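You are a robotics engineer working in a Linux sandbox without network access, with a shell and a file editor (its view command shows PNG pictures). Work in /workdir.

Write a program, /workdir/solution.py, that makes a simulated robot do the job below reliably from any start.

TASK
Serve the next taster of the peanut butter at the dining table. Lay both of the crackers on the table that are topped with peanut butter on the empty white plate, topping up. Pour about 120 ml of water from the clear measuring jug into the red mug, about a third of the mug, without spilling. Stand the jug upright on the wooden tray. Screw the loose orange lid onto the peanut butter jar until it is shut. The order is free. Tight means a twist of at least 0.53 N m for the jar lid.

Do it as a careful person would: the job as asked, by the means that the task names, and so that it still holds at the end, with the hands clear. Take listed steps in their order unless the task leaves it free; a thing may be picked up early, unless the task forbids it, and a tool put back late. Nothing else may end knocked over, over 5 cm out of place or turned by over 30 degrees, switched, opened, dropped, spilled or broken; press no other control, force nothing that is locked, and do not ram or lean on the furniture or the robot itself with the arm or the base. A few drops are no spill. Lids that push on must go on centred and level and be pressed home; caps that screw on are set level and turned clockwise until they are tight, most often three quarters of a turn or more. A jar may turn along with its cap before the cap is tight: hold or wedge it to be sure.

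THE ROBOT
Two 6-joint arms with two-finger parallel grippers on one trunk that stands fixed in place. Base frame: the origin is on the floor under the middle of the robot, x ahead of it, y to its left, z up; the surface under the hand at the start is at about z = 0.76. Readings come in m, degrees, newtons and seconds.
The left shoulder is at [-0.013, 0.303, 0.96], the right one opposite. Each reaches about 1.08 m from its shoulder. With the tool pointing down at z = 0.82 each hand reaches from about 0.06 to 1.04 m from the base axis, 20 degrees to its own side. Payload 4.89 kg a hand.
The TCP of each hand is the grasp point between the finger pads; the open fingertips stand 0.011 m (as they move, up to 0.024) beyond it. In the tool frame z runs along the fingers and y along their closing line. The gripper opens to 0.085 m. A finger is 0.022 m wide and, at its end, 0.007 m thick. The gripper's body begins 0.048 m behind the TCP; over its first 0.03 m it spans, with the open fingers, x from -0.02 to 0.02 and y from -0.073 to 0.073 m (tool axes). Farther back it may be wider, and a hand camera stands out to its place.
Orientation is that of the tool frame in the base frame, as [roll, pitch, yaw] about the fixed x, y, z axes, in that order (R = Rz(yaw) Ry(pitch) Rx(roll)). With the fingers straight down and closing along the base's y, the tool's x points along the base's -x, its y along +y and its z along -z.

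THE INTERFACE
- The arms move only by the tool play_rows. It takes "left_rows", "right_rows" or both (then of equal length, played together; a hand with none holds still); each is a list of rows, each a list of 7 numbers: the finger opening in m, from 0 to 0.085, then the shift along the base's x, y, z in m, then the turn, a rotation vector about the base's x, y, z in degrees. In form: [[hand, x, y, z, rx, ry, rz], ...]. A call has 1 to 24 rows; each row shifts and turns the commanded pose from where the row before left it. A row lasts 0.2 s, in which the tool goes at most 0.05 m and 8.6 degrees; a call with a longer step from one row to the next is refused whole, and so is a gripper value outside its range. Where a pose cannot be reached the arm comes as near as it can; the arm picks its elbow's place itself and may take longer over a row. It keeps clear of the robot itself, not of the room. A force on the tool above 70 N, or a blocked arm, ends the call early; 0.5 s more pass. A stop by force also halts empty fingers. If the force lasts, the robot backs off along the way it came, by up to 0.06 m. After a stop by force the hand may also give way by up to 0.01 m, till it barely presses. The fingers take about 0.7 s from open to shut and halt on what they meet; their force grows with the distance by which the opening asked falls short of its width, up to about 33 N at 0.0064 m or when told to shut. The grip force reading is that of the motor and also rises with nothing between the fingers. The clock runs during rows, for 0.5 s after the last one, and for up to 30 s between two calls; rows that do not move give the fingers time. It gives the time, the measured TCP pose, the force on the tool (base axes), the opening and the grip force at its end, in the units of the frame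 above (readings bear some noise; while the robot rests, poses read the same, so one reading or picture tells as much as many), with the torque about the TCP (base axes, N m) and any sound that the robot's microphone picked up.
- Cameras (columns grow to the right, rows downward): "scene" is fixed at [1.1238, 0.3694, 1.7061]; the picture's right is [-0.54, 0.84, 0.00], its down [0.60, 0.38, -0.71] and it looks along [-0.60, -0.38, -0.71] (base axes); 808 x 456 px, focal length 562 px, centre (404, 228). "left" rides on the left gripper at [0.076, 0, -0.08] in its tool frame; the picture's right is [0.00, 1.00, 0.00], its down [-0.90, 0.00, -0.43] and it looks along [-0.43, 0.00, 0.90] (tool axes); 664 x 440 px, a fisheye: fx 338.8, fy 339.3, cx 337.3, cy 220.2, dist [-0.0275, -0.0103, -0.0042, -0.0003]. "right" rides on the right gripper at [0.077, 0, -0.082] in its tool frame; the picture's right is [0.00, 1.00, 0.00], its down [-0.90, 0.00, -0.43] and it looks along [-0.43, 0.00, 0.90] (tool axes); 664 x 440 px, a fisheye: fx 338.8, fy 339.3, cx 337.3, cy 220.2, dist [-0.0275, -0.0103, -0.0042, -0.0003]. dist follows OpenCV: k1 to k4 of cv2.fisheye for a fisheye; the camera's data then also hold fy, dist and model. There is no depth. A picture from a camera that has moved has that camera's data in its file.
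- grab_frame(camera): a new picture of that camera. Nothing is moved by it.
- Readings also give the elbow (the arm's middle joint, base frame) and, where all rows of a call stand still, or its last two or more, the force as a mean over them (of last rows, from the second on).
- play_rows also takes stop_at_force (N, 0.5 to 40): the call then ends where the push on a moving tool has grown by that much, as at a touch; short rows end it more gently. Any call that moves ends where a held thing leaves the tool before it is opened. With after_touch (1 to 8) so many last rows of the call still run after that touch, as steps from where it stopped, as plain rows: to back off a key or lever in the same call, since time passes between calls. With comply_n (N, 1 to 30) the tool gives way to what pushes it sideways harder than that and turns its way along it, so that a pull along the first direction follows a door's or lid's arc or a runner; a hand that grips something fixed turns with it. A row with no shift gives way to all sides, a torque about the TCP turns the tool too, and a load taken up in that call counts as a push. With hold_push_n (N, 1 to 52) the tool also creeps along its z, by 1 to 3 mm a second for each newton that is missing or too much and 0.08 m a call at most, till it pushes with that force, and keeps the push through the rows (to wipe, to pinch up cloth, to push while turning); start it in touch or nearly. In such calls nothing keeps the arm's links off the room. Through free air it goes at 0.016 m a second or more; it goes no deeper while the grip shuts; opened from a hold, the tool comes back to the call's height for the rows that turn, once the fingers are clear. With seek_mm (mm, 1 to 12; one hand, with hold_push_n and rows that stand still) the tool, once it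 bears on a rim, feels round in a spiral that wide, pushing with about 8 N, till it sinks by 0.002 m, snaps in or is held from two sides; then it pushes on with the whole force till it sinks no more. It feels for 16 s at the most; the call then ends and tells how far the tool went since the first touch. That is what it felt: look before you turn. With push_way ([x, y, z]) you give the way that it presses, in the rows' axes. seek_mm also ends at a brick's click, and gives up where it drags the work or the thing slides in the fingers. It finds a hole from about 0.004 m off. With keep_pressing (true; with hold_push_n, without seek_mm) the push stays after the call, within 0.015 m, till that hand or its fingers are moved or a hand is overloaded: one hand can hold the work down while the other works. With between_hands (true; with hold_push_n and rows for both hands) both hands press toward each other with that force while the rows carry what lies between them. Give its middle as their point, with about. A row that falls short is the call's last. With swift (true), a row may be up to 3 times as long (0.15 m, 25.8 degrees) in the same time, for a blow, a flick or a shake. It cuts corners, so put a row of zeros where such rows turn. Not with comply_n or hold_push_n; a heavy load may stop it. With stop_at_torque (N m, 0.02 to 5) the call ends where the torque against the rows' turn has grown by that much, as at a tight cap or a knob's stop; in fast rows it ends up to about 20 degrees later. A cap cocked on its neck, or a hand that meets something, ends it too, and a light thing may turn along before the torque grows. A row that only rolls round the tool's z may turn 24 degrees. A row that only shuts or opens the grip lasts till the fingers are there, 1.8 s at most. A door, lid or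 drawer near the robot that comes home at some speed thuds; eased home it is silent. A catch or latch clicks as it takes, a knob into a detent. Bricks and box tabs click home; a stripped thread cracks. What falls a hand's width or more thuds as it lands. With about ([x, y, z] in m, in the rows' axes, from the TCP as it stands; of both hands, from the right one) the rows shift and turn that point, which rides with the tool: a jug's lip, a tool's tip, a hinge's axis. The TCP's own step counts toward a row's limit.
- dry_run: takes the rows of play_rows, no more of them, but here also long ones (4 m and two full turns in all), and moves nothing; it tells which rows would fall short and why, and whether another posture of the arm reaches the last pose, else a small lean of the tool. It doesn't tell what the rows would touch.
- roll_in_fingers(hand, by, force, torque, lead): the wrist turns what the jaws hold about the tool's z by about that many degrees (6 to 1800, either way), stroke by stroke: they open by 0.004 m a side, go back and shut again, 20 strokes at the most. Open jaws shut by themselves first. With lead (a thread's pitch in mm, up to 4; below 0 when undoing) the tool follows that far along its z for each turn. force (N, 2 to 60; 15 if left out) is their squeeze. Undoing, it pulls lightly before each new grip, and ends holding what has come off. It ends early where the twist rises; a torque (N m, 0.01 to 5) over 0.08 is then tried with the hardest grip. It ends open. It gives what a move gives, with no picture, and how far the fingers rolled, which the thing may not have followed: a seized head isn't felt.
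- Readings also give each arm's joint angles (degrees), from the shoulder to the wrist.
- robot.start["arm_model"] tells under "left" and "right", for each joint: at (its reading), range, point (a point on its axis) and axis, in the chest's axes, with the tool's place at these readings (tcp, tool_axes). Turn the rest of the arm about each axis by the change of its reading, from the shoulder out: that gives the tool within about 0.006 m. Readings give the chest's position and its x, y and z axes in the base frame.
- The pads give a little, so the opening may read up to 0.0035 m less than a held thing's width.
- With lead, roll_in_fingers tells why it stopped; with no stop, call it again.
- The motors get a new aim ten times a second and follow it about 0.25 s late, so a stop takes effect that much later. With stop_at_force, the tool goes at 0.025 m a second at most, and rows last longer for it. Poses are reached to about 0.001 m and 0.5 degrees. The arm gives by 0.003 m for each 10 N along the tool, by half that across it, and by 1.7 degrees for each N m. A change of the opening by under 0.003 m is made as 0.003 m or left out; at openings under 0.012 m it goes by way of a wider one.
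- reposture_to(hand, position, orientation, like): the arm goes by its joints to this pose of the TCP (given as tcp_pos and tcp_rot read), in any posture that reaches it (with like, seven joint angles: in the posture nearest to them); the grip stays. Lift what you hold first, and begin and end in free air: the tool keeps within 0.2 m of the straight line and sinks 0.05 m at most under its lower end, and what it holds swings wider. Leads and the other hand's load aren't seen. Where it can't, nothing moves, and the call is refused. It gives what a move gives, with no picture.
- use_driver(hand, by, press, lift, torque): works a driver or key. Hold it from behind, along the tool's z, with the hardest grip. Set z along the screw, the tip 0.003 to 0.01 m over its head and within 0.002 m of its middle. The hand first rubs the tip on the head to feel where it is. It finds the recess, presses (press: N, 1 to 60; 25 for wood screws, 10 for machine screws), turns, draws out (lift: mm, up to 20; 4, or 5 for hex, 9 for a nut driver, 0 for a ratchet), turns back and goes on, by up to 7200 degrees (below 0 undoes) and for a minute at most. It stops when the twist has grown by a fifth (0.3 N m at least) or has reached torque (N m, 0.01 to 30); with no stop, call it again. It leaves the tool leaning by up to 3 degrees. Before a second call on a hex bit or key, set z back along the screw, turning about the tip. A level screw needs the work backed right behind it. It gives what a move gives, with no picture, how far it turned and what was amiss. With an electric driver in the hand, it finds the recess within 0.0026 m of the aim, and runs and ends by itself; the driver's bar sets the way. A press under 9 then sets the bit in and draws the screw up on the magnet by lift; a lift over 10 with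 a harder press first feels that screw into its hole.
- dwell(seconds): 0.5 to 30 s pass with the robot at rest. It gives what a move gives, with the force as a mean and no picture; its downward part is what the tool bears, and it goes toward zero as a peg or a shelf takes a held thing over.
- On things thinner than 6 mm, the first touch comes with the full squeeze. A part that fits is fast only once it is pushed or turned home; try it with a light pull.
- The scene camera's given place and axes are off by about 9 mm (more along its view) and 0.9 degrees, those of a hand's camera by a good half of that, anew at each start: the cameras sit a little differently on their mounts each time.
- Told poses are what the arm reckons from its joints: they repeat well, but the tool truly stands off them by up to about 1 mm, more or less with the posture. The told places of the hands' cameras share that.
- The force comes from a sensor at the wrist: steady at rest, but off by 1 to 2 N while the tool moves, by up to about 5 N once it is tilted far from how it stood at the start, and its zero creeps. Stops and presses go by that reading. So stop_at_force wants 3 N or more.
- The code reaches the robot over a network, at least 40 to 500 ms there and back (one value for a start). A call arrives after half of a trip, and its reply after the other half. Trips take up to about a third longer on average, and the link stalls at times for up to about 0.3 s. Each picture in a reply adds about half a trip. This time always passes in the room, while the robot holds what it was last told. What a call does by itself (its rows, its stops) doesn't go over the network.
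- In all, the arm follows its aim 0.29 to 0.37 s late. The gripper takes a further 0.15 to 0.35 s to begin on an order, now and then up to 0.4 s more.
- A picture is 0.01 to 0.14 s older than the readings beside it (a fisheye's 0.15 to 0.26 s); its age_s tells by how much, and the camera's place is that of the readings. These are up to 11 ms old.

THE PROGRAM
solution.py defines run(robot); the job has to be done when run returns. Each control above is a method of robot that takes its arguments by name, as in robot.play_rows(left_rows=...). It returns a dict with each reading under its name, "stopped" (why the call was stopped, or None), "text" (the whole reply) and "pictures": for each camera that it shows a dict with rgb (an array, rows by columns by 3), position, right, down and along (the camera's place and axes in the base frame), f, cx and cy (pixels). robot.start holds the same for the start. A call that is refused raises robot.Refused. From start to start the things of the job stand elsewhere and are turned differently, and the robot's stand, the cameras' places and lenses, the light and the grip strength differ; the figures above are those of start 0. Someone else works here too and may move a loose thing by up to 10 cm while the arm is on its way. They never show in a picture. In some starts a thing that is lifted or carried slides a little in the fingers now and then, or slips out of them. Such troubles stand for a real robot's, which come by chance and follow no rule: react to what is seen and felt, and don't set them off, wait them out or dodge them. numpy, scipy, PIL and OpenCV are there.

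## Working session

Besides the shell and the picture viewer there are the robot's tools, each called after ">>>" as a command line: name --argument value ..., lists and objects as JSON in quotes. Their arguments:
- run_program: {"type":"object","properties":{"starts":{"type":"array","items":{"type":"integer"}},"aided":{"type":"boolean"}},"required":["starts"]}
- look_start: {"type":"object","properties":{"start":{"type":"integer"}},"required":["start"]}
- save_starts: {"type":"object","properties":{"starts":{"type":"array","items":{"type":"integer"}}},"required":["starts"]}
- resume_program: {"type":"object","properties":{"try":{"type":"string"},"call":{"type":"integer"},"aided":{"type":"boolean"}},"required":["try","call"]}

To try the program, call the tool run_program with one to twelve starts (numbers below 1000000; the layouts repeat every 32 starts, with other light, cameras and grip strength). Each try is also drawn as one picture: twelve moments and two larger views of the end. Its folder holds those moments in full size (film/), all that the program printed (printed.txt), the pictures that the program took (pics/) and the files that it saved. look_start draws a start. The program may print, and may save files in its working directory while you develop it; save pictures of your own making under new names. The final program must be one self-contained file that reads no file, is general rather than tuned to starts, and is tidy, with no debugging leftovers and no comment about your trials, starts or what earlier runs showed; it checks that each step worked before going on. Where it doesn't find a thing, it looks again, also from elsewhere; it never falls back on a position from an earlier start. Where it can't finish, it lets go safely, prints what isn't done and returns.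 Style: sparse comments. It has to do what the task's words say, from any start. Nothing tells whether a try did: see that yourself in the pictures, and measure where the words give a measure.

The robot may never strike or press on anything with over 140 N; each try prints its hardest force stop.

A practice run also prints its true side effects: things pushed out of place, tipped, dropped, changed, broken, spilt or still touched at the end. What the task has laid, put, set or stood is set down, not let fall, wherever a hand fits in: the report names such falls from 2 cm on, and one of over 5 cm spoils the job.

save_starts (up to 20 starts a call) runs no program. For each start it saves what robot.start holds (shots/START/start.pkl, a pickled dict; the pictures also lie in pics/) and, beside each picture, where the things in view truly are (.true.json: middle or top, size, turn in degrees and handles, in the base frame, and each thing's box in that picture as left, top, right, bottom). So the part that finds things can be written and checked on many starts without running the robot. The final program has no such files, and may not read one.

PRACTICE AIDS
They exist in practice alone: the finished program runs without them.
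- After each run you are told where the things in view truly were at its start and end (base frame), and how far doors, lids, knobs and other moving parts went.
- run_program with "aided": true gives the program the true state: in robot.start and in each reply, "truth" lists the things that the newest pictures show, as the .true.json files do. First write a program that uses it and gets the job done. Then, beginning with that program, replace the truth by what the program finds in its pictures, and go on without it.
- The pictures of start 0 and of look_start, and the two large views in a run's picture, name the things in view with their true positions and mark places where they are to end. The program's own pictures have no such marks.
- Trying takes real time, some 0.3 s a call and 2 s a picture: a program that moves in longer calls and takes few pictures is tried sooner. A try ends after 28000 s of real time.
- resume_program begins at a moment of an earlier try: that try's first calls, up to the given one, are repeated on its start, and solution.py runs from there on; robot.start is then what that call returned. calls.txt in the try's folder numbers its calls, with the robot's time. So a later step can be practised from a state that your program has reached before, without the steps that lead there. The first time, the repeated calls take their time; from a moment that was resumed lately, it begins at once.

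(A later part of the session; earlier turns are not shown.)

```bash
cd /workdir && cat src/40_table.py
```

```text
# ---------------------------------------------------------------- handling

# Lookouts and resting places of the hands: x, y, height over the table, yaw of the camera.
SURVEY = {
    "right": [(0.76, -0.36, 0.42, 180), (0.55, -0.42, 0.42, 180), (0.6, -0.35, 0.28, 270), (0.36, -0.22, 0.4, 180),
              (0.68, -0.1, 0.34, 150), (0.6, -0.22, 0.2, 70)],
    "left": [(0.38, 0.4, 0.42, 180), (0.56, 0.3, 0.36, 90), (0.56, 0.05, 0.2, 20), (0.36, 0.05, 0.4, 180),
             (0.4, -0.12, 0.3, 265), (0.62, -0.02, 0.32, 190)],
}
REST = {"right": (0.62, -0.42, 0.44, 180), "left": (0.42, 0.42, 0.46, 180)}
CLOTH = {"right": (0.3, 0.92, -0.58, 0.15), "left": (0.22, 0.85, -0.4, 0.35)}
WANTED = {Cruet: 1, Jug: 1, Mug: 1, Tray: 1, Jar: 1, Lid: 1, Plate: 1, Cracker: 2}
BARE = (0.3, 0.56, -0.43, 0.2)      # only things of the job stand here
STAND = [(-4.83, 0.0, 5.0, TABLE + 0.04), (0.0, 0.0, 0.08, 2.0)]     # the robot's platform and mast


def lookout(entry):
    return overhead(entry[:2], *entry[2:])


def highest(ratings):
    return max((rating for rating in ratings if rating is not None), default=None)


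def best(options, rate, what):
    """The option that rates highest; a rating of None rules it out."""
    rated = [(rating, option) for option in options if (rating := rate(option)) is not None]
    if not rated:
        raise OutOfReach(f"there is no way to {what}")
    return max(rated, key=lambda pair: pair[0])[1]


class Table:
    """What is known about the table, and the ways to look at, take and set down its things."""

    def __init__(self, robot):
        readings = dict(robot.start)
        self.left, self.right = Hand(robot, "left", readings), Hand(robot, "right", readings)
        self.things = []

    def other(self, hand):
        return self.left if hand is self.right else self.right

    # Moving

    def gap(self, hand, angles, opening=None, load=(), skip=()):
        """How near the hand comes to anything at these joint angles."""
        skip = (*skip, self.left.load, self.right.load)
        posts = STAND + [post for thing in self.things if thing not in skip for post in thing.posts]
        balls = np.vstack([hand.chain.balls(q, opening or hand.opening, load) for q in angles])
        return min(clearance(balls, posts), separation(balls, self.other(hand).balls))

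    def comfort(self, hand, way, near, **about):
        """Rates the close poses `near`, reached by `way`, by room and ease; None rules them out."""
        lead = hand.plan([*way, near[0]])
        angles = lead and hand.chain.trace(near, lead[-1])
        if not angles or (gap := self.gap(hand, angles, **about)) < -0.004:
            return None
        margin = min(hand.chain.margin(q) for q in angles)
        return 1000 * min(gap, 0.03) + 0.4 * min(margin, 25) - 0.02 * np.abs(angles[0] - hand.joints).max()

    def way(self, hand, goal):
        """The gap left on the way up, across and down to a pose, and that way. A load stays as low as is safe."""
        start, other = hand.pose, self.other(hand).balls
        lowest, room = (hand.grasp.position[2] + hand.load.lift, hand.load.slack) if hand.load else (0.12, 0.01)
        outward = heading(azimuth_of((start.position + goal.position) / 2 - hand.chain.points[0]))
        choice = -1.0, []
        for bow, height in product((0, 0.12), np.arange(lowest, 0.45, 0.01)):
            up, over = (pose.raised(max(height - pose.height, 0)) for pose in (start, goal))
            bend = [Pose((up.position + over.position) / 2 + bow * outward, up.rotation)] if bow else []
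            rise = hand.plan([up])
            across = rise and hand.plan([*bend, over], rise[-1])
            descent = across and hand.plan([goal], across[-1])
            if descent:
                ends = np.vstack([hand.chain.balls(q, hand.opening, hand.burden) for q in rise[1:] + descent])
                gap = min(self.gap(hand, across, load=hand.burden), separation(ends, other))
                if gap > choice[0] + 0.001:
                    choice = gap, [up] * int(up.height > start.height + 0.003) + bend + [over] * int(over.height > goal.height + 0.003)
                if gap > room:
                    break
        return choice

    def go(self, hand, goal, still=1):
        """Goes to a pose over whatever is in the way."""
        pace = hand.load.pace if hand.load else 1.0
        if apart(hand.pose.position, goal.position) > 0.02 or Line(hand.pose, goal).steps(1, 10) > 1:
            gap, way = self.way(hand, goal)
            if gap < -0.004:
                raise OutOfReach(f"the {hand.side} arm has no clear way to {np.round(goal.position, 2)}")
            for pose in way:
                hand.move(pose, pace, still=0)
        hand.move(goal, pace, still)

    def resting(self, hand):
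        return Line(hand.pose, lookout(REST[hand.side])).steps(0.03, 10) < 1

    def rest(self, hand):
        if not self.resting(hand):
            self.go(hand, lookout(REST[hand.side]), still=0)

    def employ(self, hand):
        """Gets the other arm out of this one's way."""
        self.rest(self.other(hand))
        return hand

    # Looking

    def looks(self, hand, poses):
        views = []
        for pose in poses:
            if hand.plan([pose]):
                self.go(hand, pose, still=0)
                views.append(hand.look())
        return views

    def survey(self, hand, shift):
        self.employ(hand)
        views = self.looks(hand, [lookout(np.add(entry, [shift, shift, 0, 500 * shift])) for entry in SURVEY[hand.side]])
        hand.mount = calibrate(views, CLOTH[hand.side])
        return views

    def known(self, kind):
        return [thing for thing in self.things if isinstance(thing, kind)]

    def explore(self):
        """Finds everything; what is missed is sought again from other lookouts."""
        for shift, doubt in ((0, 1), (0.04, 1), (-0.04, 0.8), (0.02, 0.6)):
            views = self.survey(self.right, shift) + self.survey(self.left, shift)
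            for kind, count in WANTED.items():
                if not self.known(kind) and len(found := kind.find(views, kind.zone, count, doubt=doubt)) == count:
                    self.things += found
            missing = [kind.name for kind in WANTED if not self.known(kind)]
            if not missing:
                return None
        return "not found: " + ", ".join(missing)

    def update(self, thing, views, reach=0.13):
        """Finds a thing again near where it was; returns how far off that was, or None."""
        twins = [twin.position for twin in self.things if twin is not thing and twin.name == thing.name]

        def belief(seen):
            return seen.rating - 1.5 * min(apart(seen.position, thing.position), 0.1)

        seen = max(thing.find(views, around(thing.position, reach), 2, twins), key=belief, default=None)
        if seen is None or (len(views) == 1 and belief(seen) < thing.sure):
            return None
        off = apart(seen.position, thing.position)
        vars(thing).update(vars(seen), yaw=seen.yaw if thing.period else thing.yaw)
        return off

    def search(self, hand, thing):
        """Looks for a thing from high up, ever farther from where it was."""
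        views, yaw = [], hand.yaw
        for turned, reach in ((0, 0.15), (70, 0.2), (-70, 0.25), (180, 0.35), (120, 0.6)):
            place = thing.position + 0.06 * unit(at_height(hand.chain.points[0], 0) - thing.position)
            views += self.looks(hand, [overhead(place, max(0.28 + 0.5 * thing.top, 0.75 * reach), yaw + turned)])
            if views and self.update(thing, views, reach) is not None:
                return
        raise Trouble(f"the {thing.name} is no longer to be seen")

    def confirm(self, hand, thing):
        """Whether a thing is about where it was believed to be; if not, it is found anew."""
        off = self.update(thing, [hand.look()])
        if off is None:
            self.search(hand, thing)
        return off is not None and off < 0.012

    def settle(self, hand, thing, viewpoint):
        """Goes to viewpoint() until the thing is seen from there where it was expected."""
        for _ in range(4):
            self.go(hand, viewpoint(), still=0)
            if self.confirm(hand, thing):
                return
        raise Trouble(f"the {thing.name} could not be pinned down")

    def gauge(self, hand, vessel):
        """Looks into a vessel from four sides; returns the millilitres in it, or None."""
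        for _ in range(3):
            self.settle(hand, vessel, lambda: overhead(vessel.position, 0.225, 190))
            views = self.looks(hand, [overhead(vessel.position, 0.225, yaw) for yaw in (280, 190, 100, 10)])
            if vessel.outline.match(views[-1:], *vessel.pose) > vessel.sure:
                return vessel.fit(views).water(views)
        raise Trouble(f"the {vessel.name} could not be measured")

    def check_hold(self, hand, outline):
        """Corrects the grasp for a slide of the load between the pads."""
        view, tool, held = hand.look(), hand.pose, hand.grasp.inverse

        def slid(x):
            return Pose(np.array([x[0], 0, x[1]]) / 1000, turn([0, x[2], 0])) @ held

        def score(x):
            return outline.match([view], *(tool @ slid(x))) - 0.002 * np.linalg.norm(x)

        steps = np.arange(-10, 11, 2.5)
        start = max(np.stack(np.meshgrid(steps, np.arange(-5, 2000 * hand.load.slack - 5, 2.5), steps), -1).reshape(-1, 3), key=score)
        hand.grasp = slid(climb(score, start, np.ones(3))).inverse

    # Taking and setting down

    def choose_grasp(self, hand, thing, then=None):
        """The roomiest grasp; then(grasp, hover) rates what is to be done with it."""
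        skip = [thing] + ([] if thing.on_cloth else self.known(Plate))

        def rate(grasp):
            tool = thing.pose @ grasp
            hover = tool.backed(thing.hover)
            here = self.comfort(hand, [], [hover, tool.backed(0.04), tool], opening=thing.opening, skip=skip)
            later = 0.0 if here is None or then is None else then(grasp, hover)
            if here is not None and later is not None:
                lean = np.linalg.norm(swing_and_yaw(grasp.rotation)[0])
                return here + later - 0.3 * lean - 60 * abs(tool.rotation[2, 1])

        return best(thing.grasps(), rate, f"take the {thing.name} with the {hand.side} hand")

    def reach_for(self, hand, thing, then=None):
        """Goes to the hover over a thing; returns the grasp."""
        self.employ(hand)
        if not thing.rating:
            self.search(hand, thing)
        if thing.on_cloth:
            self.settle(hand, thing, lambda: (thing.pose @ self.choose_grasp(hand, thing, then)).backed(thing.hover))
        grasp = self.choose_grasp(hand, thing, then)
        self.go(hand, (thing.pose @ grasp).backed(thing.hover), still=0)
        return grasp

    def take(self, hand, thing, then=None):
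        self.seize(hand, thing, self.reach_for(hand, thing, then))

    def seize(self, hand, thing, grasp):
        """From the hover: goes in, shuts the fingers and lifts; returns the width that was gripped."""
        pose, tool = thing.pose, thing.pose @ grasp
        hand.grip(thing.opening)
        unladen = hand.read("force")[2]
        thing.enter(hand, tool)
        thing.rating = 0.0
        width = hand.grip(thing.squeeze)
        if abs(width - thing.span) > 0.004 or width < thing.squeeze + 0.001:
            raise Trouble(f"the {thing.name} is not squarely between the fingers")
        hand.load, hand.grasp = thing, thing.hanging(grasp)
        hand.move((pose @ hand.grasp).raised(hand.pose.height - tool.height + thing.lift), pace=0.2)
        if thing.weight:
            hand.wait()
            if unladen - hand.read("force")[2] < 0.4 * thing.weight or abs(hand.width - thing.span) > 0.003:
                hand.feel(thing.lift, 4)
                hand.release()
                raise Trouble(f"the {thing.name} slid in the fingers")
        return width

    def set_down(self, hand, pose, rim=0.0):
        """Lowers the load until it stands at about this pose, lets go and draws back."""
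        thing, tool = hand.load, pose @ hand.grasp
        drop = max(thing.slack, rim) + 0.01
        self.go(hand, tool.raised(drop))
        if not hand.feel(drop + 0.025, thing.touch):
            raise Trouble(f"nothing was felt under the {thing.name}")
        early = hand.pose.height - tool.height
        if early > max(thing.slack, 0.01):
            hand.grasp = hand.grasp.raised(thing.slack / 2)
            hand.move(hand.pose.raised(0.03), pace=0.2)
            raise Trouble(f"the {thing.name} met something too soon")
        thing.leave(hand, tool)

    def free_place(self, thing, near, rate):
        """A bare spot for a thing, about as near as can be."""
        posts = STAND + [post for other in self.things if other is not thing for post in other.posts]

        def rating(place):
            room = clearance([(*place, thing.radius)], posts)
            if room > 0.02 and (extra := rate(place)) is not None:
                return 1000 * min(room, 0.075) - 60 * apart(place, near) + extra

        places = sorted(Grid(BARE, 0.04).points(0).reshape(-1, 3), key=lambda place: apart(place, near))
        return best(places[:60], rating, f"set the {thing.name} down")

    def put_aside(self, hand, near):
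        thing = hand.load
        yaws = thing.yaw + np.arange(0, 360, 30)

        def rate(place, yaw):
            tool = standing(place, yaw) @ hand.grasp
            rating = self.comfort(hand, [], [tool.raised(0.05), tool, tool.backed(thing.hover)])
            return rating and rating - 0.1 * abs(wrap(yaw - thing.yaw))

        place = self.free_place(thing, near, lambda place: 0 if any(rate(place, yaw) for yaw in yaws) else None)
        self.set_down(hand, standing(place, best(yaws, lambda yaw: rate(place, yaw), f"set the {thing.name} down")))

    def bring_to(self, hand, thing):
        """The other hand passes on what this one cannot take where it is."""
        try:
            self.choose_grasp(self.employ(hand), thing)
        except OutOfReach:
            self.take(self.other(hand), thing)
            self.put_aside(self.other(hand), (0.42, -0.1))

    def withdraw(self, hand):
        """Brings an empty hand away from whatever it is round."""
        narrow = hand.width < 0.04
        if hand.opening < 0.06:
            hand.release(0.02 if narrow else min(hand.width + 0.017, OPEN))
        hand.move(hand.pose.backed(0.06 if narrow else 0.03), pace=0.3, still=0)
        hand.move(hand.pose.raised(np.clip(0.2 - hand.pose.height, 0.01, 0.11)), pace=0.5, still=0)

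    def recover(self):
        """After a trouble: both hands come free, and what they carry is set down."""
        left, right = self.left, self.right
        loaded = [(hand, hand.load.position) for hand in (right, left) if hand.load]
        if not self.resting(left):
            if not left.load:
                self.withdraw(left)
            self.rest(left)
        if not right.load and not self.resting(right):
            self.withdraw(right)
        position, rotation = right.pose
        if rotation[2, 2] > 0:
            right.move(Pose(position, frame(heading(azimuth_of(rotation[:, 2]) + 20, -30), UP)), pace=0.6, still=0)
        for hand, place in loaded:
            self.put_aside(self.employ(hand), place)

    def finish(self):
        for hand in (self.right, self.left):
            if hand.load:
                hand.feel(hand.pose.height, hand.load.touch)
                hand.load.leave(hand, hand.pose)
            self.rest(hand)
```

```bash
cd /workdir && sed -n 1,300p src/50_job.py
```

```text
# ---------------------------------------------------------------- the job

SERVING = 120       # millilitres
TIGHT = 0.78        # newton metres
THREAD = 150        # a lid that binds before this turn is cocked


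class Water:
    """The right hand pours while the left one's camera watches the level in the mug."""

    def __init__(self, table):
        self.table, self.hand, self.eye = table, table.right, table.left
        (self.jug,), (self.mug,), (self.tray,) = map(table.known, (Jug, Mug, Tray))
        self.served, self.stock, self.onset, self.azimuth = 0.0, None, 50.0, None
        self.grasp, self.span = None, None

    def do(self):
        if not self.hand.load and apart(self.jug.position, self.tray.position) > 0.1:
            self.take_jug()
        if self.hand.load:
            for _ in range(3):
                if self.served < SERVING - 12:
                    self.pour()
            self.stand_jug()
        if not self.jug.stands_in([self.hand.look(), self.eye.look(steady=True)], 0.03, Tray.floor):
            return "the jug was not seen upright on the tray"
        if abs(self.served - SERVING) > 20:
            return f"the mug holds about {self.served:.0f} ml"

    # Taking the jug

    def inspector(self):
        near = apart(self.jug.position, self.hand.chain.points[0]) < 0.3
        return self.table.employ(self.eye if near else self.hand)

    def rate_take(self, pose, grasp):
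        tool = pose @ grasp
        hover = tool.backed(Jug.hover)
        here = self.table.comfort(self.hand, [], [hover.raised(0.05), hover, tool], opening=Jug.opening, skip=[self.jug])
        if here is None or here < 14:
            return None
        held = Jug.hanging(grasp)
        pouring = highest(self.rate_pour(azimuth, held, [tool]) for azimuth in range(45, 211, 15))
        return pouring and self.can_stand(held, tool) and here + pouring

    def can_stand(self, grasp, tool):
        return any(self.rate_stance(stance, grasp, [tool]) for stance in self.stances()) or None

    def take_jug(self):
        table, hand, jug = self.table, self.hand, self.jug
        if self.stock is None:
            self.stock = table.gauge(self.inspector(), jug)
        if self.stock is None:
            raise Trouble("the water in the jug was not seen")
        for _ in range(3):
            eye = self.inspector()
            table.settle(eye, jug, lambda: overhead(jug.position, 0.225, 150))
            table.employ(hand)
            if any(self.rate_take(jug.pose, grasp) for grasp in jug.grasps()):
                break
            self.shift_jug()
        grasp = best(jug.grasps(), lambda grasp: self.rate_take(jug.pose, grasp), "take the jug by its handle")
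        table.go(hand, (jug.pose @ grasp).backed(Jug.hover + 0.02), still=0)
        if not jug.stands_in([hand.look()], 0.012):
            raise Trouble("the jug is no longer where it was")
        self.grasp, self.span = grasp, table.seize(hand, jug, grasp)

    def check_sag(self):
        self.hand.grasp = Jug.hanging(self.grasp, self.hand.width - self.span)

    def plan_shift(self):
        """The hand, pinch and way for the least shift that brings the handle within reach."""
        table, jug = self.table, self.jug
        start, yaw = jug.position, jug.yaw

        def way(place, by, pinch):
            return lambda s: standing(start + s * (place - start), yaw + s * by) @ pinch

        def rate(option):
            hand, pinch, place, by, taking = option
            poses = [way(place, by, pinch)(s) for s in np.linspace(0, 1, 13)]
            rating = table.comfort(hand, [], poses, opening=0.07, load=jug.balls(pinch), skip=[jug])
            return rating and rating + taking - 0.1 * abs(by)

        places = sorted(Grid(BARE, 0.04).points(0).reshape(-1, 3), key=lambda place: apart(place, start))
        for place in [start] + places[:40]:
            takings = {by: highest(self.rate_take(standing(place, yaw + by), grasp) for grasp in jug.grasps()) or 0
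                       for by in range(-90, 91, 30)}
            for hand in (self.hand, self.eye):
                options = [(hand, pinch, place, by, taking) for by, taking in takings.items() if taking > 45
                           for pinch in jug.pinches()]
                if any(map(rate, options)):
                    _, pinch, _, by, _ = best(options, rate, "")
                    return hand, way(place, by, pinch), max(apart(place, start) / 0.012, abs(by) / 3.5, 1), pinch
        raise OutOfReach("there is no way to turn the jug's handle toward the hand")

    def shift_jug(self):
        """The pinch is a poor hold, so the jug stays just over the table."""
        table, jug = self.table, self.jug
        table.rest(self.hand)
        hand, way, steps, pinch = self.plan_shift()
        table.employ(hand).grip(0.07)
        table.go(hand, way(0).backed(0.08), still=0)
        if not jug.stands_in([hand.look()], 0.008):
            raise Trouble("the jug is no longer where it was")
        hand.approach(way(0))
        if abs(hand.grip(0) - 0.048) > 0.004:
            raise Trouble("the jug is not squarely between the fingers")
        hand.move(way(0).raised(0.014), pace=0.2)
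        hand.sweep(lambda s: way(s).raised(0.014), steps)
        hand.feel(0.03, 4.5)
        hand.release(0.07)
        hand.move(hand.pose.backed(0.08), pace=0.4, still=0)
        jug.stand(way(1) @ pinch.inverse)

    # Pouring

    def pouring(self, azimuth, tilt):
        """The jug's pose; as it tips, its lip comes forward and down over the middle of the mug."""
        away = max(1 - tilt / (self.onset - 4), 0)
        R = turn(azimuth * UP) @ turn([0, tilt, 0])
        height = max(0.125, 0.04 + (R @ (Jug.lip - [0.05, 0, 0]))[2]) + 0.02 * away
        lip = at_height(self.mug.position, height) - (0.005 + 0.08 * away) * heading(azimuth)
        return Pose(lip - R @ Jug.lip, R)

    def rate_pour(self, azimuth, grasp, way=()):
        poses = [self.pouring(azimuth, tilt) @ grasp for tilt in range(0, 73, 12)]
        if abs(wrap(azimuth_of(poses[0].rotation[:, 2]) - 130)) > 80:
            return None     # the hand would be behind the mug
        rating = self.table.comfort(self.hand, way, poses, load=self.jug.balls(grasp), skip=[self.mug, self.jug])
        return rating and rating - 0.05 * abs(azimuth - 100)

    def watch_pose(self):
        """From where the left hand sees into the mug past the stream."""
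        table, hand, eye = self.table, self.hand, self.eye
        angles = hand.plan([self.pouring(self.azimuth, tilt) @ hand.grasp for tilt in range(0, 73, 12)])
        swept = np.vstack([hand.chain.balls(q, hand.opening, hand.burden) for q in angles])

        def pose(side, spin):
            return overhead(self.mug.position + 0.125 * heading(side) - 0.076 * heading(side + spin), 0.19, side + spin)

        def rate(option):
            look = pose(*option)
            angles = eye.plan([look])
            if angles and (room := separation(eye.chain.balls(angles[-1], eye.opening), swept)) > 0.01:
                rating = table.comfort(eye, [], [look])
                return rating and (rating + 400 * min(room, 0.06) - 0.1 * abs(option[0] - self.azimuth)
                                   + 150 * min(look.position[0], 0.3) + 1000 * min(table.way(eye, look)[0], 0.01))

        return pose(*best(product(range(15, 211, 15), (-70, 70)), rate, "watch the mug"))

    def pour(self):
        table, hand, eye, mug = self.table, self.hand, self.eye, self.mug
        self.onset = Jug.tilt_for(self.stock - self.served)
        for _ in range(3):
            table.settle(eye, mug, lambda: overhead((max(mug.position[0], 0.36), mug.position[1] + 0.13), 0.37, 120))
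            self.check_sag()
            self.azimuth = best(range(45, 211, 15), lambda azimuth: self.rate_pour(azimuth, hand.grasp), "pour")
            table.go(hand, self.pouring(self.azimuth, 0) @ hand.grasp, still=0)
            table.go(eye, self.watch_pose(), still=0)
            if table.confirm(eye, mug):
                break
        else:
            raise Trouble("the mug does not stay in its place")
        try:
            self.meter()
        finally:
            if hand.load:
                self.tip(self.onset - 9)
                hand.wait(1)
                self.tip(0)
        self.served = mug.water([eye.look()]) or self.served
        print("served", self.served)

    def meter(self):
        """Tips the jug on for as long as the stream would fall short of the serving."""
        hand, eye, mug = self.hand, self.eye, self.mug
        enough = Jug.tilt_for(self.stock - SERVING)
        for tilt in (self.onset - 14, self.onset - 4):
            self.tip(tilt)
        if not mug.stands_in([eye.look()], 0.006):
            raise Trouble("the mug is no longer where it was")
        tilt, history, sighted = self.onset, [], False
        self.tip(tilt)
        for _ in range(45):
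            seen = mug.water([eye.look(steady=True)])
            if seen and seen < self.stock - Jug.keeps(tilt + 4):
                self.served, sighted = max(seen, self.served - 5), True
            history = history[-2:] + [(hand.readings["clock"], self.served)]
            flow = max(self.served - history[0][1], 0) / max(history[-1][0] - history[0][0], 1.0)
            print("meter", tilt, seen, mug.step, flow, hand.width)
            if self.served + 1.2 * flow > SERVING - 2:
                return
            short = SERVING - self.served - 5 * flow
            if short > 0 and tilt < enough + 4 * sighted:
                tilt += np.clip(short / 110, 0.3, 0.8)
                self.tip(tilt)
            else:
                hand.wait(0.5)
        if not sighted:
            self.served = self.stock - Jug.keeps(tilt)

    def tip(self, tilt):
        hand = self.hand
        self.check_sag()
        axis = (hand.pose @ hand.grasp.inverse).rotation[:, 2]
        now = np.degrees(np.arctan2(axis @ heading(self.azimuth), axis[2]))
        hand.sweep(lambda s: self.pouring(self.azimuth, now + s * (tilt - now)) @ hand.grasp, abs(tilt - now) / 3 + 0.1)

    # Standing it on the tray

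    def stances(self):
        tray = self.tray
        return [standing(tray.position + along * heading(tray.yaw) + 0.02 * heading(yaw), yaw, Tray.floor)
                for along in (0, -0.045, 0.045) for yaw in range(0, 360, 15)]

    def rate_stance(self, stance, grasp, way=()):
        tool = stance @ grasp
        rating = self.table.comfort(self.hand, way, [tool.raised(0.1), tool, tool.backed(Jug.hover)], skip=[self.tray])
        return rating and (rating - 150 * apart(stance.position, self.tray.position)
                           - 0.03 * abs(wrap(azimuth_of(stance.rotation[:, 0]) - self.jug.yaw)))

    def stand_jug(self):
        table, hand, eye, tray = self.table, self.hand, self.eye, self.tray
        for _ in range(3):
            table.settle(eye, tray, lambda: overhead((max(tray.position[0], 0.4), tray.position[1] + 0.06), 0.46, 90))
            self.check_sag()
            stance = best(self.stances(), lambda stance: self.rate_stance(stance, hand.grasp), "stand the jug on the tray")
            table.go(hand, (stance @ hand.grasp).raised(0.09), still=0)
            if tray.stands_in([eye.look()], 0.02):
                break
        else:
            raise Trouble("the tray does not stay in its place")
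        self.check_sag()
        table.set_down(hand, stance, rim=Tray.top)


class Crackers:
    """The right hand carries them just over the table, so that a slip does no harm."""

    def __init__(self, table):
        self.table, self.hand = table, table.right
        self.crackers, (self.plate,) = table.known(Cracker), table.known(Plate)

    def do(self):
        table, plate = self.table, self.plate
        table.employ(self.hand)
        for _ in range(5):
            for cracker in self.crackers:
                if not cracker.rating:
                    self.examine(cracker)
            table.settle(self.hand, plate, lambda: overhead(plate.position - [0.03, 0.05, 0], 0.2, 180))
            waiting = [cracker for cracker in self.crackers if not self.laid(cracker)]
            if not waiting:
                return None
            self.lay(min(waiting, key=lambda cracker: apart(cracker.position, plate.position)))
        raise Trouble("a cracker does not stay on the plate")

    def twin(self, cracker):
        return self.crackers[cracker is self.crackers[0]]

    def laid(self, cracker):
        """Whether it lies flat on the plate and leaves room for the other."""
        mine, other = (apart(one.position, self.plate.position) for one in (cracker, self.twin(cracker)))
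        return mine < 0.06 and cracker.tilt < 12 and cracker.pose.height < 0.013 and (mine > 0.018 or other < 0.06)

    def examine(self, cracker):
        """Looks for a cracker that may lie anyhow, then at it from four sides."""
        table, hand = self.table, self.hand
        for height, yaw, reach in ((0.2, 180, 0.1), (0.3, 250, 0.15), (0.36, 110, 0.25)):
            views = table.looks(hand, [overhead(cracker.position, height, yaw)])
            for seen in Cracker.find(views, around(cracker.position, reach), 2, [self.twin(cracker).position], 0.4):
                if seen.study(table.looks(hand, [overhead(seen.position, 0.15, yaw) for yaw in (280, 190, 100, 10)])):
                    vars(cracker).update(vars(seen))
                    return
        raise Trouble("a cracker is no longer to be seen")

    def choose_place(self, cracker, grasp):
        """Side by side, the first one farther from the second, with the fingers across the line between them."""
        middle, twin = self.plate.position, self.twin(cracker)
        across = azimuth_of(middle - twin.position)
        if self.laid(twin):
            distance, sides = max(0.07 - apart(middle, twin.position), 0.02), [across]
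        else:
            distance, sides = 0.035, across + np.arange(-60, 61, 20)
        options = [standing(middle + distance * heading(side), side + flip - azimuth_of(grasp.rotation[:, 0]), Plate.floor)
                   for side in sides for flip in (0, 180)]

        def rate(pose):
            tool = pose @ grasp
            rating = self.table.comfort(self.hand, [], [tool.raised(0.05), tool, tool.backed(cracker.hover)],
                                        skip=[self.plate, twin])
            return rating and rating + 300 * (pose.position - middle) @ heading(across)

        return best(options, rate, "reach the plate")

    def lay(self, cracker):
        table, hand, plate = self.table, self.hand, self.plate
```

```bash
cd /workdir && sed -n 300,560p src/50_job.py; cat dev/rec.py; cat dev/m4.py; cat dev/ed.py
```

```text
        table, hand, plate = self.table, self.hand, self.plate
        table.take(hand, cracker)
        place = self.choose_place(cracker, hand.grasp)
        if apart(cracker.position, plate.position) > 0.17:
            gate = Pose(plate.position + 0.15 * unit(cracker.position - plate.position), place.rotation)
            gate = gate.raised(cracker.lift) @ hand.grasp
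            if table.way(hand, gate)[0] > cracker.slack:
                table.go(hand, gate, still=0)
        table.settle(hand, plate, lambda: (self.choose_place(cracker, hand.grasp) @ hand.grasp).raised(0.022))
        table.set_down(hand, self.choose_place(cracker, hand.grasp))
        table.update(cracker, [hand.look()], 0.012)


class Closing:
    """The jar is brought to where one hand can hold it while the other screws the lid on."""

    def __init__(self, table):
        self.table, self.left, self.right = table, table.left, table.right
        (self.jar,), (self.lid,) = table.known(Jar), table.known(Lid)
        self.home, self.bench, self.turned, self.tight = None, None, 0.0, False

    def holding(self, place, azimuth=110):
        """The holder's poses: above the jar, behind it, and round it."""
        hold = Pose(at_height(place, 0.036) - 0.005 * heading(azimuth), frame(heading(azimuth, -18), UP))
        return hold.backed(0.05).raised(0.1), hold.backed(0.035), hold

    def bring_jar(self):
        table, hand, jar = self.table, self.right, self.jar
        if self.bench is not None:
            return
        grasp = table.reach_for(hand, jar)
        self.home = self.home or jar.pose
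        table.seize(hand, jar, grasp)

        def rate(place):
            if hand.plan([standing(place, jar.yaw) @ hand.grasp]):
                return table.comfort(hand, [], self.holding(place), skip=[self.lid])

        bench = table.free_place(jar, (0.42, -0.15), rate)
        table.set_down(hand, standing(bench, jar.yaw))
        self.bench = bench

    def do(self):
        if self.tight:
            return
        self.bring_jar()
        if isinstance(self.jar, ShutJar):
            self.hold_jar()
        else:
            self.fetch_lid()
            self.hold_jar()
            self.seat_lid()
        self.screw()
        self.let_go()

    def fetch_lid(self):
        """Gets the lid into the left hand, top up."""
        table, lid = self.table, self.lid
        if not lid.rating:
            table.search(table.employ(self.left if lid.position[1] > 0 else self.right), lid)
        for _ in range(2):
            hand = self.left if lid.top_up else self.right
            table.bring_to(hand, lid)
            grasp = table.reach_for(hand, lid)
            if lid.top_up == (hand is self.left):
                break
        table.seize(hand, lid, grasp)
        hand.grasp = Pose(grasp.position, downward(0))
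        if hand is self.right:
            self.hand_over()

    def hand_over(self):
        """The right hand holds the lid out top first and the left takes it from that side."""
        table, left, right, lid = self.table, self.left, self.right, self.lid

        def offering(place):
            return [Pose(at_height(place, 0.24), frame(heading(*way), UP)) for way in ((135, -30), (115, 20))]

        def rate(place):
            halfway, offer = offering(place)
            rating = table.comfort(right, [halfway], [offer, offer.backed(0.06)])
            return rating and rating - 60 * apart(place, (0.45, -0.15))

        halfway, offer = offering(best([(x, y) for x in (0.4, 0.45, 0.5) for y in (-0.15, -0.1, -0.05, 0)], rate,
                                       "hand the lid over"))
        table.go(right, Pose(halfway.position, right.pose.rotation), still=0)
        right.move(halfway, still=0)
        right.move(offer, pace=0.6)
        table.check_hold(right, Lid.held)
        top = right.pose @ right.grasp.inverse
        inward = top.rotation[:, 2]
        closing = right.pose.rotation[:, 1]
        meet = Pose(top.position - 0.0005 * inward, frame(inward, -closing * np.sign(closing[0])))
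        left.grip(OPEN)
        table.go(left, Pose(meet.backed(0.1).raised(0.1).position, frame(-UP, meet.rotation[:, 0])), still=0)
        left.move(meet.backed(0.1), still=0)
        left.move(meet.backed(0.035), pace=0.5, still=0)
        left.approach(meet)
        if abs(left.grip(0) - lid.span) > 0.004:
            left.release()
            left.move(meet.backed(0.1))
            raise Trouble("the left hand missed the lid")
        right.release()
        lid.top_up, left.load, left.grasp = True, lid, Pose(0.0185 * UP, downward(0))
        right.move(right.pose.backed(0.06), pace=0.5, still=0)
        left.move(left.pose.backed(0.06), pace=0.5, still=0)

    def hold_jar(self):
        table, left, right, jar = self.table, self.left, self.right, self.jar
        table.go(left, overhead(jar.position + [0, 0.17, 0], 0.24, 155), still=0)
        right.grip(OPEN)
        above, behind, hold = self.holding(jar.position)
        right.move(above)
        if table.update(jar, [right.look()], 0.03) is None:
            self.bench = None
            raise Trouble("the jar is not where it was stood")
        above, behind, hold = self.holding(jar.position)
        right.move(behind, pace=0.5, still=0)
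        right.approach(hold)
        if abs(right.grip(0) - jar.span) > 0.004:
            raise Trouble("the jar is not squarely between the fingers")

    def seat_lid(self):
        table, left, jar = self.table, self.left, self.jar
        table.go(left, overhead(jar.position - 0.06 * heading(150), 0.2, 150))
        if table.update(jar, [left.look()], 0.015) is None:
            raise Trouble("the jar's neck was not seen")
        table.check_hold(left, Lid.held)
        seated = standing(jar.position, 150 - azimuth_of(left.grasp.rotation[:, 0]), 0.084) @ left.grasp
        left.move(seated.raised(0.03), pace=0.5, still=0)
        left.move(seated.raised(0.02), pace=0.2)
        if not left.feel(0.03, 4):
            raise Trouble("the lid did not meet the jar")
        print("lid touch", left.pose.height - seated.height)
        if left.pose.height > seated.height + 0.004:
            left.play([[0] * 7] * 3, hold_push_n=8, seek_mm=6)
            print("lid sought", left.pose.height - seated.height)
        if abs(left.pose.height - seated.height) > 0.004:
            left.move(seated.raised(0.03), pace=0.3)
            raise Trouble("the lid does not sit on the neck")
        centre = (left.pose @ left.grasp.inverse).position
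        left.release()
        shut = ShutJar(at_height(centre, 0))
        shut.yaw = jar.yaw
        table.things = [thing for thing in table.things if thing not in (jar, self.lid)] + [shut]
        self.jar = shut

    def grip_lid(self, yaw):
        self.left.move(overhead(self.jar.position, 0.102, yaw))
        if abs(self.left.grip(0) - Lid.span) > 0.004:
            raise Trouble("the lid is not squarely between the fingers")

    def stroke(self):
        """Turns the lid on, by small steps once it resists; returns whether it will go no farther."""
        left, before, twists = self.left, self.turned, [0.0] * 30
        self.grip_lid(150)
        left.wait()
        free, start = left.read("moment")[2], left.yaw
        resists = left.play([[0, 0, 0, 0, 0, 0, -3]] * 24, hold_push_n=6, stop_at_torque=0.25)
        while True:
            self.turned = before + wrap(start - left.yaw)
            if not resists or self.turned - before > 90:
                return False
            left.wait()
            twists.append(left.read("moment")[2] - free)
            print("  twist", round(twists[-1], 2), round(self.turned, 1))
            pads_slip = np.mean(twists[-30:]) > 0.62
            if pads_slip or np.mean(twists[-3:]) > (TIGHT if self.turned > THREAD else 0.45):
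                return True
            left.play([[0, 0, 0, 0, 0, 0, -np.clip(3 * (TIGHT - twists[-1]), 0.8, 2.5)]])

    def turn_back(self):
        for _ in range(int(self.turned / 72 + 1.5)):
            self.grip_lid(80)
            self.left.play([[0, 0, 0, 0, 0, 0, 3]] * 24)
            self.left.release()
        self.turned = 0.0

    def screw(self):
        left = self.left
        if apart(left.pose.position, self.jar.position) > 0.02:
            left.grip(OPEN)
            self.table.go(left, overhead(self.jar.position, 0.14, 150))
            left.approach(overhead(self.jar.position, 0.102, 150))
        for _ in range(12):
            binds = self.stroke()
            self.tight = binds and self.turned > THREAD
            left.release()
            if self.tight:
                return
            if binds:
                self.turn_back()
        raise Trouble("the lid does not come tight")

    def let_go(self):
        left, right = self.left, self.right
        left.move(left.pose.raised(0.1), pace=0.5, still=0)
        self.table.rest(left)
        right.release()
        right.move(right.pose.backed(0.035), pace=0.3, still=0)
        right.move(right.pose.backed(0.015).raised(0.14), pace=0.6, still=0)

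    def return_jar(self):
        table, hand, jar = self.table, self.right, self.jar
        if self.home is None or apart(jar.position, self.home.position) < 0.015:
            return

        def then(grasp, hover):
            tool = self.home @ grasp
            return table.comfort(hand, [hover], [tool.raised(0.04), tool, tool.backed(jar.hover)], skip=[jar])

        table.take(hand, jar, then)
        table.set_down(hand, self.home)
        table.confirm(hand, jar)


def attempt(table, what, step, refused, tries=7):
    """Runs a step until it works; the step returns what is left amiss, if anything."""
    for _ in range(tries):
        try:
            amiss = step()
            break
        except (Trouble, refused) as trouble:
            amiss = trouble
            print("Trouble:", trouble)
        try:
            table.recover()
        except (Trouble, refused) as trouble:
            print("Trouble:", trouble)
    if amiss:
        print(f"Not done: {what} ({amiss})")
    return not amiss


def run(robot):
    table = Table(robot)
    if attempt(table, "the whole job", table.explore, robot.Refused, tries=3):
        water, closing, crackers = Water(table), Closing(table), Crackers(table)
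        for what, step in (("pouring the water and standing the jug on the tray", water.do),
                           ("screwing the lid on", closing.do),
                           ("laying the crackers on the plate", crackers.do),
                           ("putting the jar back", closing.return_jar)):
            attempt(table, what, step, robot.Refused)
    attempt(table, "drawing the hands back", table.finish, robot.Refused, tries=2)


# ---- dev recorder
import pickle as _pk, sys as _sys, traceback as _tb
_LOG=[]; TRUTH=[]
class _Rec:
    def __init__(s,robot): s._r=robot; s.start=robot.start; s.Refused=robot.Refused; s.last=robot.start; s.n=0; s._t(robot.start)
    now=[]
    def _t(s,r):
        for t in r.get('truth') or []:
            if 'centre' not in t: continue
            same=[o for o in TRUTH if o['name']==t['name']]
            if t['name'] in('mug','topped cracker','peanut butter dollop','teaspoon'): same=[o for o in same if apart(o['centre'],t['centre'])<.03]
            for o in same: TRUTH.remove(o)
            TRUTH.append(t)
        s.now=TRUTH
    def __getattr__(s,name):
        f=getattr(s._r,name)
        def call(**k):
            r=f(**k); s._t(r); s.n+=1
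            fr=_sys._getframe(1); st=[]
            while fr and fr.f_code.co_name!='run': st.append(fr.f_code.co_name); fr=fr.f_back
            e=dict(call=name,n=s.n,stack=st[::-1],truth=r.get('truth'),opt={a:b for a,b in k.items() if 'rows' not in a},tag=getattr(s,'_tag',''))
            if name=='grab_frame':
                p=dict(r['pictures'][k['camera']]); p['png']=cv2.imencode('.png',p.pop('rgb'))[1]; e['pic']=p
            else: s.last=r
            e['state']={a:b for a,b in s.last.items() if a not in('pictures','arm_model','truth','text')}
            _LOG.append(e); return r
        return call
    _tag=''
_print=print; _F=open('log.txt','w'); _RB=[]
def print(*a,**k):
    t=_RB[0].last.get('clock',0) if _RB else 0
    a=[round(float(x),4) if isinstance(x,float) else x for x in a]
    _print(f'{_RB[0].n if _RB else 0:4d} {t:6.1f}',*a,file=_F,flush=True)
    if str(a[0]).startswith(('Trouble','Not done','served')): _print(_RB[0].n,*a)
_NM={'cracker':'topped cracker','lid':'jar lid','jar':'peanut butter jar','plate':'snack plate','red mug':'mug','jug':'measuring jug','tray':'wooden tray','cruet stand':'pine cone'}
def _err(th):
    T=[t for t in _RB[0].now if t['name']==_NM[th.name]]
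    if not T: return ''
    ax=lambda t:np.array(t['centre'])-{'mug':.019,'measuring jug':.015}.get(t['name'],0)*heading(t['yaw'])
    t=min(T,key=lambda t:apart(ax(t),th.position)); e=((th.position-ax(t))[:2]*1e3).round(1)
    return f'err {e} '+(f'{wrap(th.yaw-t["yaw"]-180*(th.name=="jug"),th.period):.1f}' if th.period else '')+(' BIG' if np.hypot(*e)>6 else '')
def _hook(cls,name,after):
    f=getattr(cls,name)
    def g(s,*a,**k):
        pre=getattr(a[0],'grasp',None) if a else None
        r=f(s,*a,**k); after(s,a,r,pre); return r
    setattr(cls,name,g)
if 'Table' in globals():
    _hook(Table,'update',lambda s,a,r,p:print('update',a[0].name,a[0].position[:2],'off',r,'rating',round(a[0].rating,2),_err(a[0])))
    _hook(Table,'explore',lambda s,a,r,p:[print('seek',t.name,t.position[:2],round(t.rating,2),_err(t)) for t in s.things])
    _hook(Table,'survey',lambda s,a,r,p:print('mount',a[0].side,a[0].mount*[1e3,1e3,1e3,1,1,1]))
    _hook(Table,'seize',lambda s,a,r,p:print('took',a[1].name,a[0].side,'yaw',round(a[0].yaw),'lean',round(np.linalg.norm(swing_and_yaw(a[0].pose.rotation)[0])),'w',a[0].width,'h',a[0].pose.height))
    _hook(Table,'gauge',lambda s,a,r,p:print('gauge',a[1].name,r,a[1].level,round(a[1].step,2),_err(a[1])))
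    _hook(Table,'check_hold',lambda s,a,r,p:print('hold',a[0].load.name,a[0].side,((a[0].grasp.inverse@p).position*1e3).round(1),turn_vector((a[0].grasp.inverse@p).rotation).round(1)))
    _hook(Cracker,'study',lambda s,a,r,p:print('study',r,s.pose.position,'tilt',round(s.tilt),'yaw',round(s.yaw%90),'rating',round(s.rating,2),[(t['centre'],t['yaw']%90,t['tilt']) for t in _LOG[-1]['truth'] or [] if t['name']=='topped cracker' and apart(t['centre'],s.position)<.05]))
    _hook(Hand,'feel',lambda s,a,r,p:print('feel',s.load and s.load.name,r,'h',s.pose.height,'foot',s.load and (s.pose@s.grasp.inverse).height))
_run=run
def run(robot):
    np.set_printoptions(precision=4,suppress=True,linewidth=170)
    _RB.append(_Rec(robot))
    try: _run(_RB[0])
    except Exception: _tb.print_exc(file=_sys.stdout)
    finally: print('end'); _pk.dump(dict(log=_LOG,model=robot.start.get('arm_model')),open('log.pkl','wb'))
exec(open('/workdir/dev/data.py').read())
import re
def load(d):
    L=pickle.load(open(d+'/log.pkl','rb'))['log']; txt=open(d+'/log.txt').read()
    M={h:np.array([float(x) for x in re.search(rf'mount {h} \[(.*?)\]',txt).group(1).split()])*[1e-3,1e-3,1e-3,1,1,1] for h in('left','right') if f'mount {h}' in txt}
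    return L,M
def view(e,M):
    p=dict(e['pic']); p['rgb']=cv2.imdecode(p['png'],1); return View(p,M[e['opt']['camera']])
def toolof(e,h='right'):
    st=e['state']; return Pose(np.array(st[h+'_tcp_pos']),Rotation.from_euler('xyz',st[h+'_tcp_rot'],degrees=True).as_matrix())
if __name__=='__main__' and 'm4' in sys.argv[0]:
  zs=np.arange(-.006,.034,.002); ims=[]
  for d in sorted(glob.glob('runs/023_start*')):
    L,M=load(d); k=0
    for e in L:
        if 'pic' in e and 'check_hold' in e['stack'] and 'seize' in e['stack']:
            t=[t for t in e['truth'] if t['name']=='peanut butter jar']; 
            if not t or k>2: continue
            k+=1; t=t[0]; v=view(e,M); tool=toolof(e); shut='return_jar' in e['stack']; yaw=swing_and_yaw(tool.rotation)[1]
            lev=.085 if shut else .066; slide=tool.position[2]-lev-(t['centre'][2]-.048)
            o=Outline(circle(.0361,.102,100),circle(.0361,.084,100)) if shut else Outline(circle(.0317,.095,100),circle(.0313,.084,100),circle(.0348,.073,100))
            S=np.array([max(o.match([v],tool.position-(lev+z)*UP+dx*heading(yaw),turn(yaw*UP)) for dx in np.arange(-.004,.0041,.001)) for z in zs])
            print(d[-7:],e['n'],shut,'slide',round(slide*1e3),'best',round(zs[S.argmax()]*1e3),' '.join(f'{int(s*100):2d}' for s in S),'F',e['state']['right_force'][2])
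            if k==1 or shut: ims.append(lab(v.rgb[150:,180:500,::-1],d[-7:]))
  sheet(ims,6)
import os; os.chdir('/workdir')
def sub(p,old,new):
    s=open(p).read(); assert s.count(old)==1,(p,old,s.count(old)); open(p,'w').write(s.replace(old,new))
def between(p,a,b,new):
    s=open(p).read(); assert s.count(a)==1,(a,s.count(a)); i=s.index(a); j=s.index(b,i); open(p,'w').write(s[:i]+new+s[j:])
C,V,M,F,T,J='src/10_core.py','src/20_view.py','src/25_match.py','src/30_find.py','src/40_table.py','src/50_job.py'
```

```bash
cd /workdir && cp -r src out/src_ctx7 && cat dev/data.py | head -60; for s in 2 13; do echo == $s; awk '$1>330' runs/026_start$s/log.txt | grep -v twist | tail -40; done
```

```text
import pickle,glob,os,sys,time
os.chdir('/workdir')
for f in sorted(glob.glob('src/[123]*.py')): exec(compile(open(f).read(),f,'exec'))
np.set_printoptions(precision=4,suppress=True,linewidth=170)
class Run:
    def __init__(s,d,recal=False):
        s.dir=d; s.name=d.split('_start')[-1]; D=pickle.load(open(d+'/log.pkl','rb')); s.log=D['log']; s.shots=[e for e in s.log if 'pic' in e]
        s.truth=[]
        for e in s.log:
            for t in e['truth'] or []:
                if 'centre' in t and not any(o['name']==t['name'] and apart(o['centre'],t['centre'])<.03 for o in s.truth): s.truth.append(t)
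        f=d+'/mount.pkl'
        if recal or not os.path.exists(f):
            s.mount={h:np.zeros(6) for h in('left','right')}
            s.mount={h:calibrate([s.view(e) for e in s.shots if e['opt']['camera']==h and(e['tag'] not in('','plate') or 'survey' in e['stack'])],b) for h,b in(('right',(.3,.9,-.58,.1)),('left',(.2,.8,-.35,.35)))}
            pickle.dump(s.mount,open(f,'wb'))
        s.mount=pickle.load(open(f,'rb'))
    def view(s,e):
        p=dict(e['pic']); p['rgb']=cv2.imdecode(p['png'],1); v=View(p,s.mount[e['opt']['camera']]); v.e=e; return v
    def views(s,tag,cam=None): return [s.view(e) for e in s.shots if (e['tag']==tag or tag in e['stack']) and cam in(None,e['opt']['camera'])]
    def T(s,name): return [t for t in s.truth if t['name']==name and not(name=='mug' and t['centre'][0]>.6)]
    def axis(s,name):
        t=s.T(name)[0]; return np.array(t['centre'])-{'mug':.019,'measuring jug':.015}.get(name,0)*heading(t['yaw'])
def runs(pat='014',**k): return [Run(d,**k) for d in sorted(glob.glob(f'runs/{pat}_start*'))]
def ortho(v,c,w,h,n=150):
    g=Grid((c[0]-w,c[0]+w,c[1]-w,c[1]+w),2*w/n); return np.ascontiguousarray(v.sample(g.points(h),v.rgb)[0][:n,:n][::-1,::-1,::-1])
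def sheet(ims,cols,out='out/a.png'):
    H=max(i.shape[0] for i in ims); W=max(i.shape[1] for i in ims)
    ims=[cv2.copyMakeBorder(i if i.ndim==3 else cv2.cvtColor(i,8),0,H-i.shape[0]+2,0,W-i.shape[1]+2,0) for i in ims]
    while len(ims)%cols: ims.append(ims[0]*0)
    cv2.imwrite(out,np.vstack([np.hstack(ims[i:i+cols]) for i in range(0,len(ims),cols)]))
def lab(im,t): im=np.ascontiguousarray(im); cv2.putText(im,str(t),(3,13),0,.45,(0,200,0),1); return im
def white(v):
    l=v.log[v.valid>0][::7]; g=l.mean(1); return np.median(l[g>=np.percentile(g,70)],0)
def aligned(v,c,yaw,w,h,n=200,im=None):
    u=np.linspace(w,-w,n); P=at_height(c,h)+u[:,None,None]*heading(yaw)+u[None,:,None]*heading(yaw+90)
    return v.sample(P,im)
def show(l,gain=1): return np.clip(np.exp(l*gain)*200,0,255).astype(np.uint8)[...,::-1]
NAMES={Cracker:'topped cracker',Lid:'jar lid',Jar:'peanut butter jar',Plate:'snack plate',Mug:'mug',Jug:'measuring jug',Tray:'wooden tray'}
def tpose(K,t):
    c=np.array(t['centre'])-{'mug':.019,'measuring jug':.015}.get(t['name'],0)*heading(t['yaw']); return c,t['yaw']+180*(K is Jug)
def report(K,V,box,truths):
    """best true and best false rating, and fit error"""
    pad=K.radius+.02; o=Overlay(V,np.add(box,[-pad,pad,-pad,pad]),K.cell); S=K.rate(o); x,y=o.grid.x,o.grid.y
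    S[(x<box[0])|(x>box[1])|(y<box[2])|(y>box[3])]=0; pk=o.peaks(S,4,K.radius); T=[tpose(K,t) for t in truths]; s=''
    for c,yaw in T:
        if not(box[0]<c[0]<box[1] and box[2]<c[1]<box[3]): continue
        m=[(a,p) for a,p in pk if apart(p,c)<.025 and a>0]
        if not m: s+='MISS '; continue
        f=K(m[0][1]).fit(V); d=(f.position-c)*1e3; s+=f'{m[0][0]:.2f}({d[0]:.0f},{d[1]:.0f}'+(f',{wrap(f.yaw-yaw,K.period):.0f}°' if K.period else '')+') '
    fa=[(a,p) for a,p in pk if all(apart(p,c)>=.025 for c,_ in T)]
    return s+(f'f{fa[0][0]:.2f}'+(f'@{fa[0][1][:2].round(2)}' if fa[0][0]>K.sure else '') if fa else '')
== 2
 331  566.0 update plate [ 0.6187 -0.1304] off 0.0007 rating 0.59 err [-1.3 -0.4] 
 334  569.9 update jar [ 0.377  -0.1515] off 0.0013 rating 0.57 err [-1.   0.5] 
 337  574.0 update jar [ 0.377  -0.1515] off None rating 0.57 err [-1.   0.5] 
 340  577.3 update jar [ 0.3769 -0.1515] off 0.0001 rating 0.55 err [-1.1  0.5] 
 343  581.6 update jar [ 0.3769 -0.1515] off None rating 0.55 err [-1.1  0.5] 
 346  584.9 update jar [ 0.3771 -0.1514] off 0.0002 rating 0.54 err [-0.9  0.6] 
 349  588.8 update jar [ 0.3771 -0.1514] off None rating 0.54 err [-0.9  0.6] 
 352  592.1 update jar [ 0.3767 -0.1514] off 0.0004 rating 0.51 err [-1.3  0.6] 
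 355  596.1 update jar [ 0.3767 -0.1514] off None rating 0.51 err [-1.3  0.6] 
 358  599.3 update jar [ 0.3771 -0.1514] off 0.0004 rating 0.52 err [-0.9  0.6] 
 358  599.3 Trouble: the jar could not be pinned down
 363  606.7 update jar [ 0.377  -0.1512] off 0.0002 rating 0.47 err [-1.   0.8] 
 369  621.7 took jar right yaw 150 lean 0 w 0.072 h 0.1082
 371  629.4 feel jar True h 0.0787 foot 0.0007
 375  634.6 update jar [ 0.6224 -0.4454] off 0.0012 rating 0.75 err [-1.6  0.6] 
 376  637.2 end
== 13
 333  574.8 update cracker [ 0.6215 -0.1148] off 0.0025 rating 0.54 err [ 0.5 -2.8] -0.1
 336  579.5 update plate [ 0.6207 -0.0821] off 0.0013 rating 0.61 err [ 0.7 -2.1] 
 339  583.3 update jar [ 0.3823 -0.1115] off 0.0027 rating 0.38 err [ 1.3 -0.5] 
 342  587.3 update jar [ 0.3823 -0.1115] off None rating 0.38 err [ 1.3 -0.5] 
 345  590.5 update jar [ 0.3823 -0.1119] off 0.0003 rating 0.42 err [ 1.3 -0.9] 
 348  594.5 update jar [ 0.3823 -0.1119] off None rating 0.42 err [ 1.3 -0.9] 
 351  597.6 update jar [ 0.3824 -0.1119] off 0.0001 rating 0.43 err [ 1.4 -0.9] 
 354  601.6 update jar [ 0.3824 -0.1119] off None rating 0.43 err [ 1.4 -0.9] 
 357  604.7 update jar [ 0.3824 -0.112 ] off 0.0001 rating 0.45 err [ 1.4 -1. ] 
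 360  608.7 update jar [ 0.3824 -0.112 ] off None rating 0.45 err [ 1.4 -1. ] 
 363  611.9 update jar [ 0.3824 -0.1119] off 0.0001 rating 0.46 err [ 1.4 -0.9] 
 363  611.9 Trouble: the jar could not be pinned down
 368  619.1 update jar [ 0.3824 -0.1119] off None rating 0.46 err [ 1.4 -0.9] 
 371  622.2 update jar [ 0.3823 -0.1119] off 0.0001 rating 0.45 err [ 1.3 -0.9] 
 374  626.2 update jar [ 0.3823 -0.1119] off None rating 0.45 err [ 1.3 -0.9] 
 377  629.4 update jar [ 0.3824 -0.1119] off 0.0001 rating 0.46 err [ 1.4 -0.9] 
 380  633.3 update jar [ 0.3824 -0.1119] off None rating 0.46 err [ 1.4 -0.9] 
 383  636.5 update jar [ 0.3821 -0.1118] off 0.0003 rating 0.45 err [ 1.1 -0.8] 
 386  640.5 update jar [ 0.3821 -0.1118] off None rating 0.45 err [ 1.1 -0.8] 
 389  643.6 update jar [ 0.3822 -0.1116] off 0.0002 rating 0.42 err [ 1.2 -0.6] 
 389  643.6 Trouble: the jar could not be pinned down
 394  650.9 update jar [ 0.3815 -0.1114] off 0.0008 rating 0.64 err [ 0.5 -0.4] 
 400  664.9 took jar right yaw 150 lean 0 w 0.0722 h 0.1079
 402  673.2 feel jar True h 0.0784 foot 0.0004
 406  678.4 update jar [ 0.5722 -0.5354] off 0.0002 rating 0.74 err [-0.8 -0.4] 
 407  681.0 end
```

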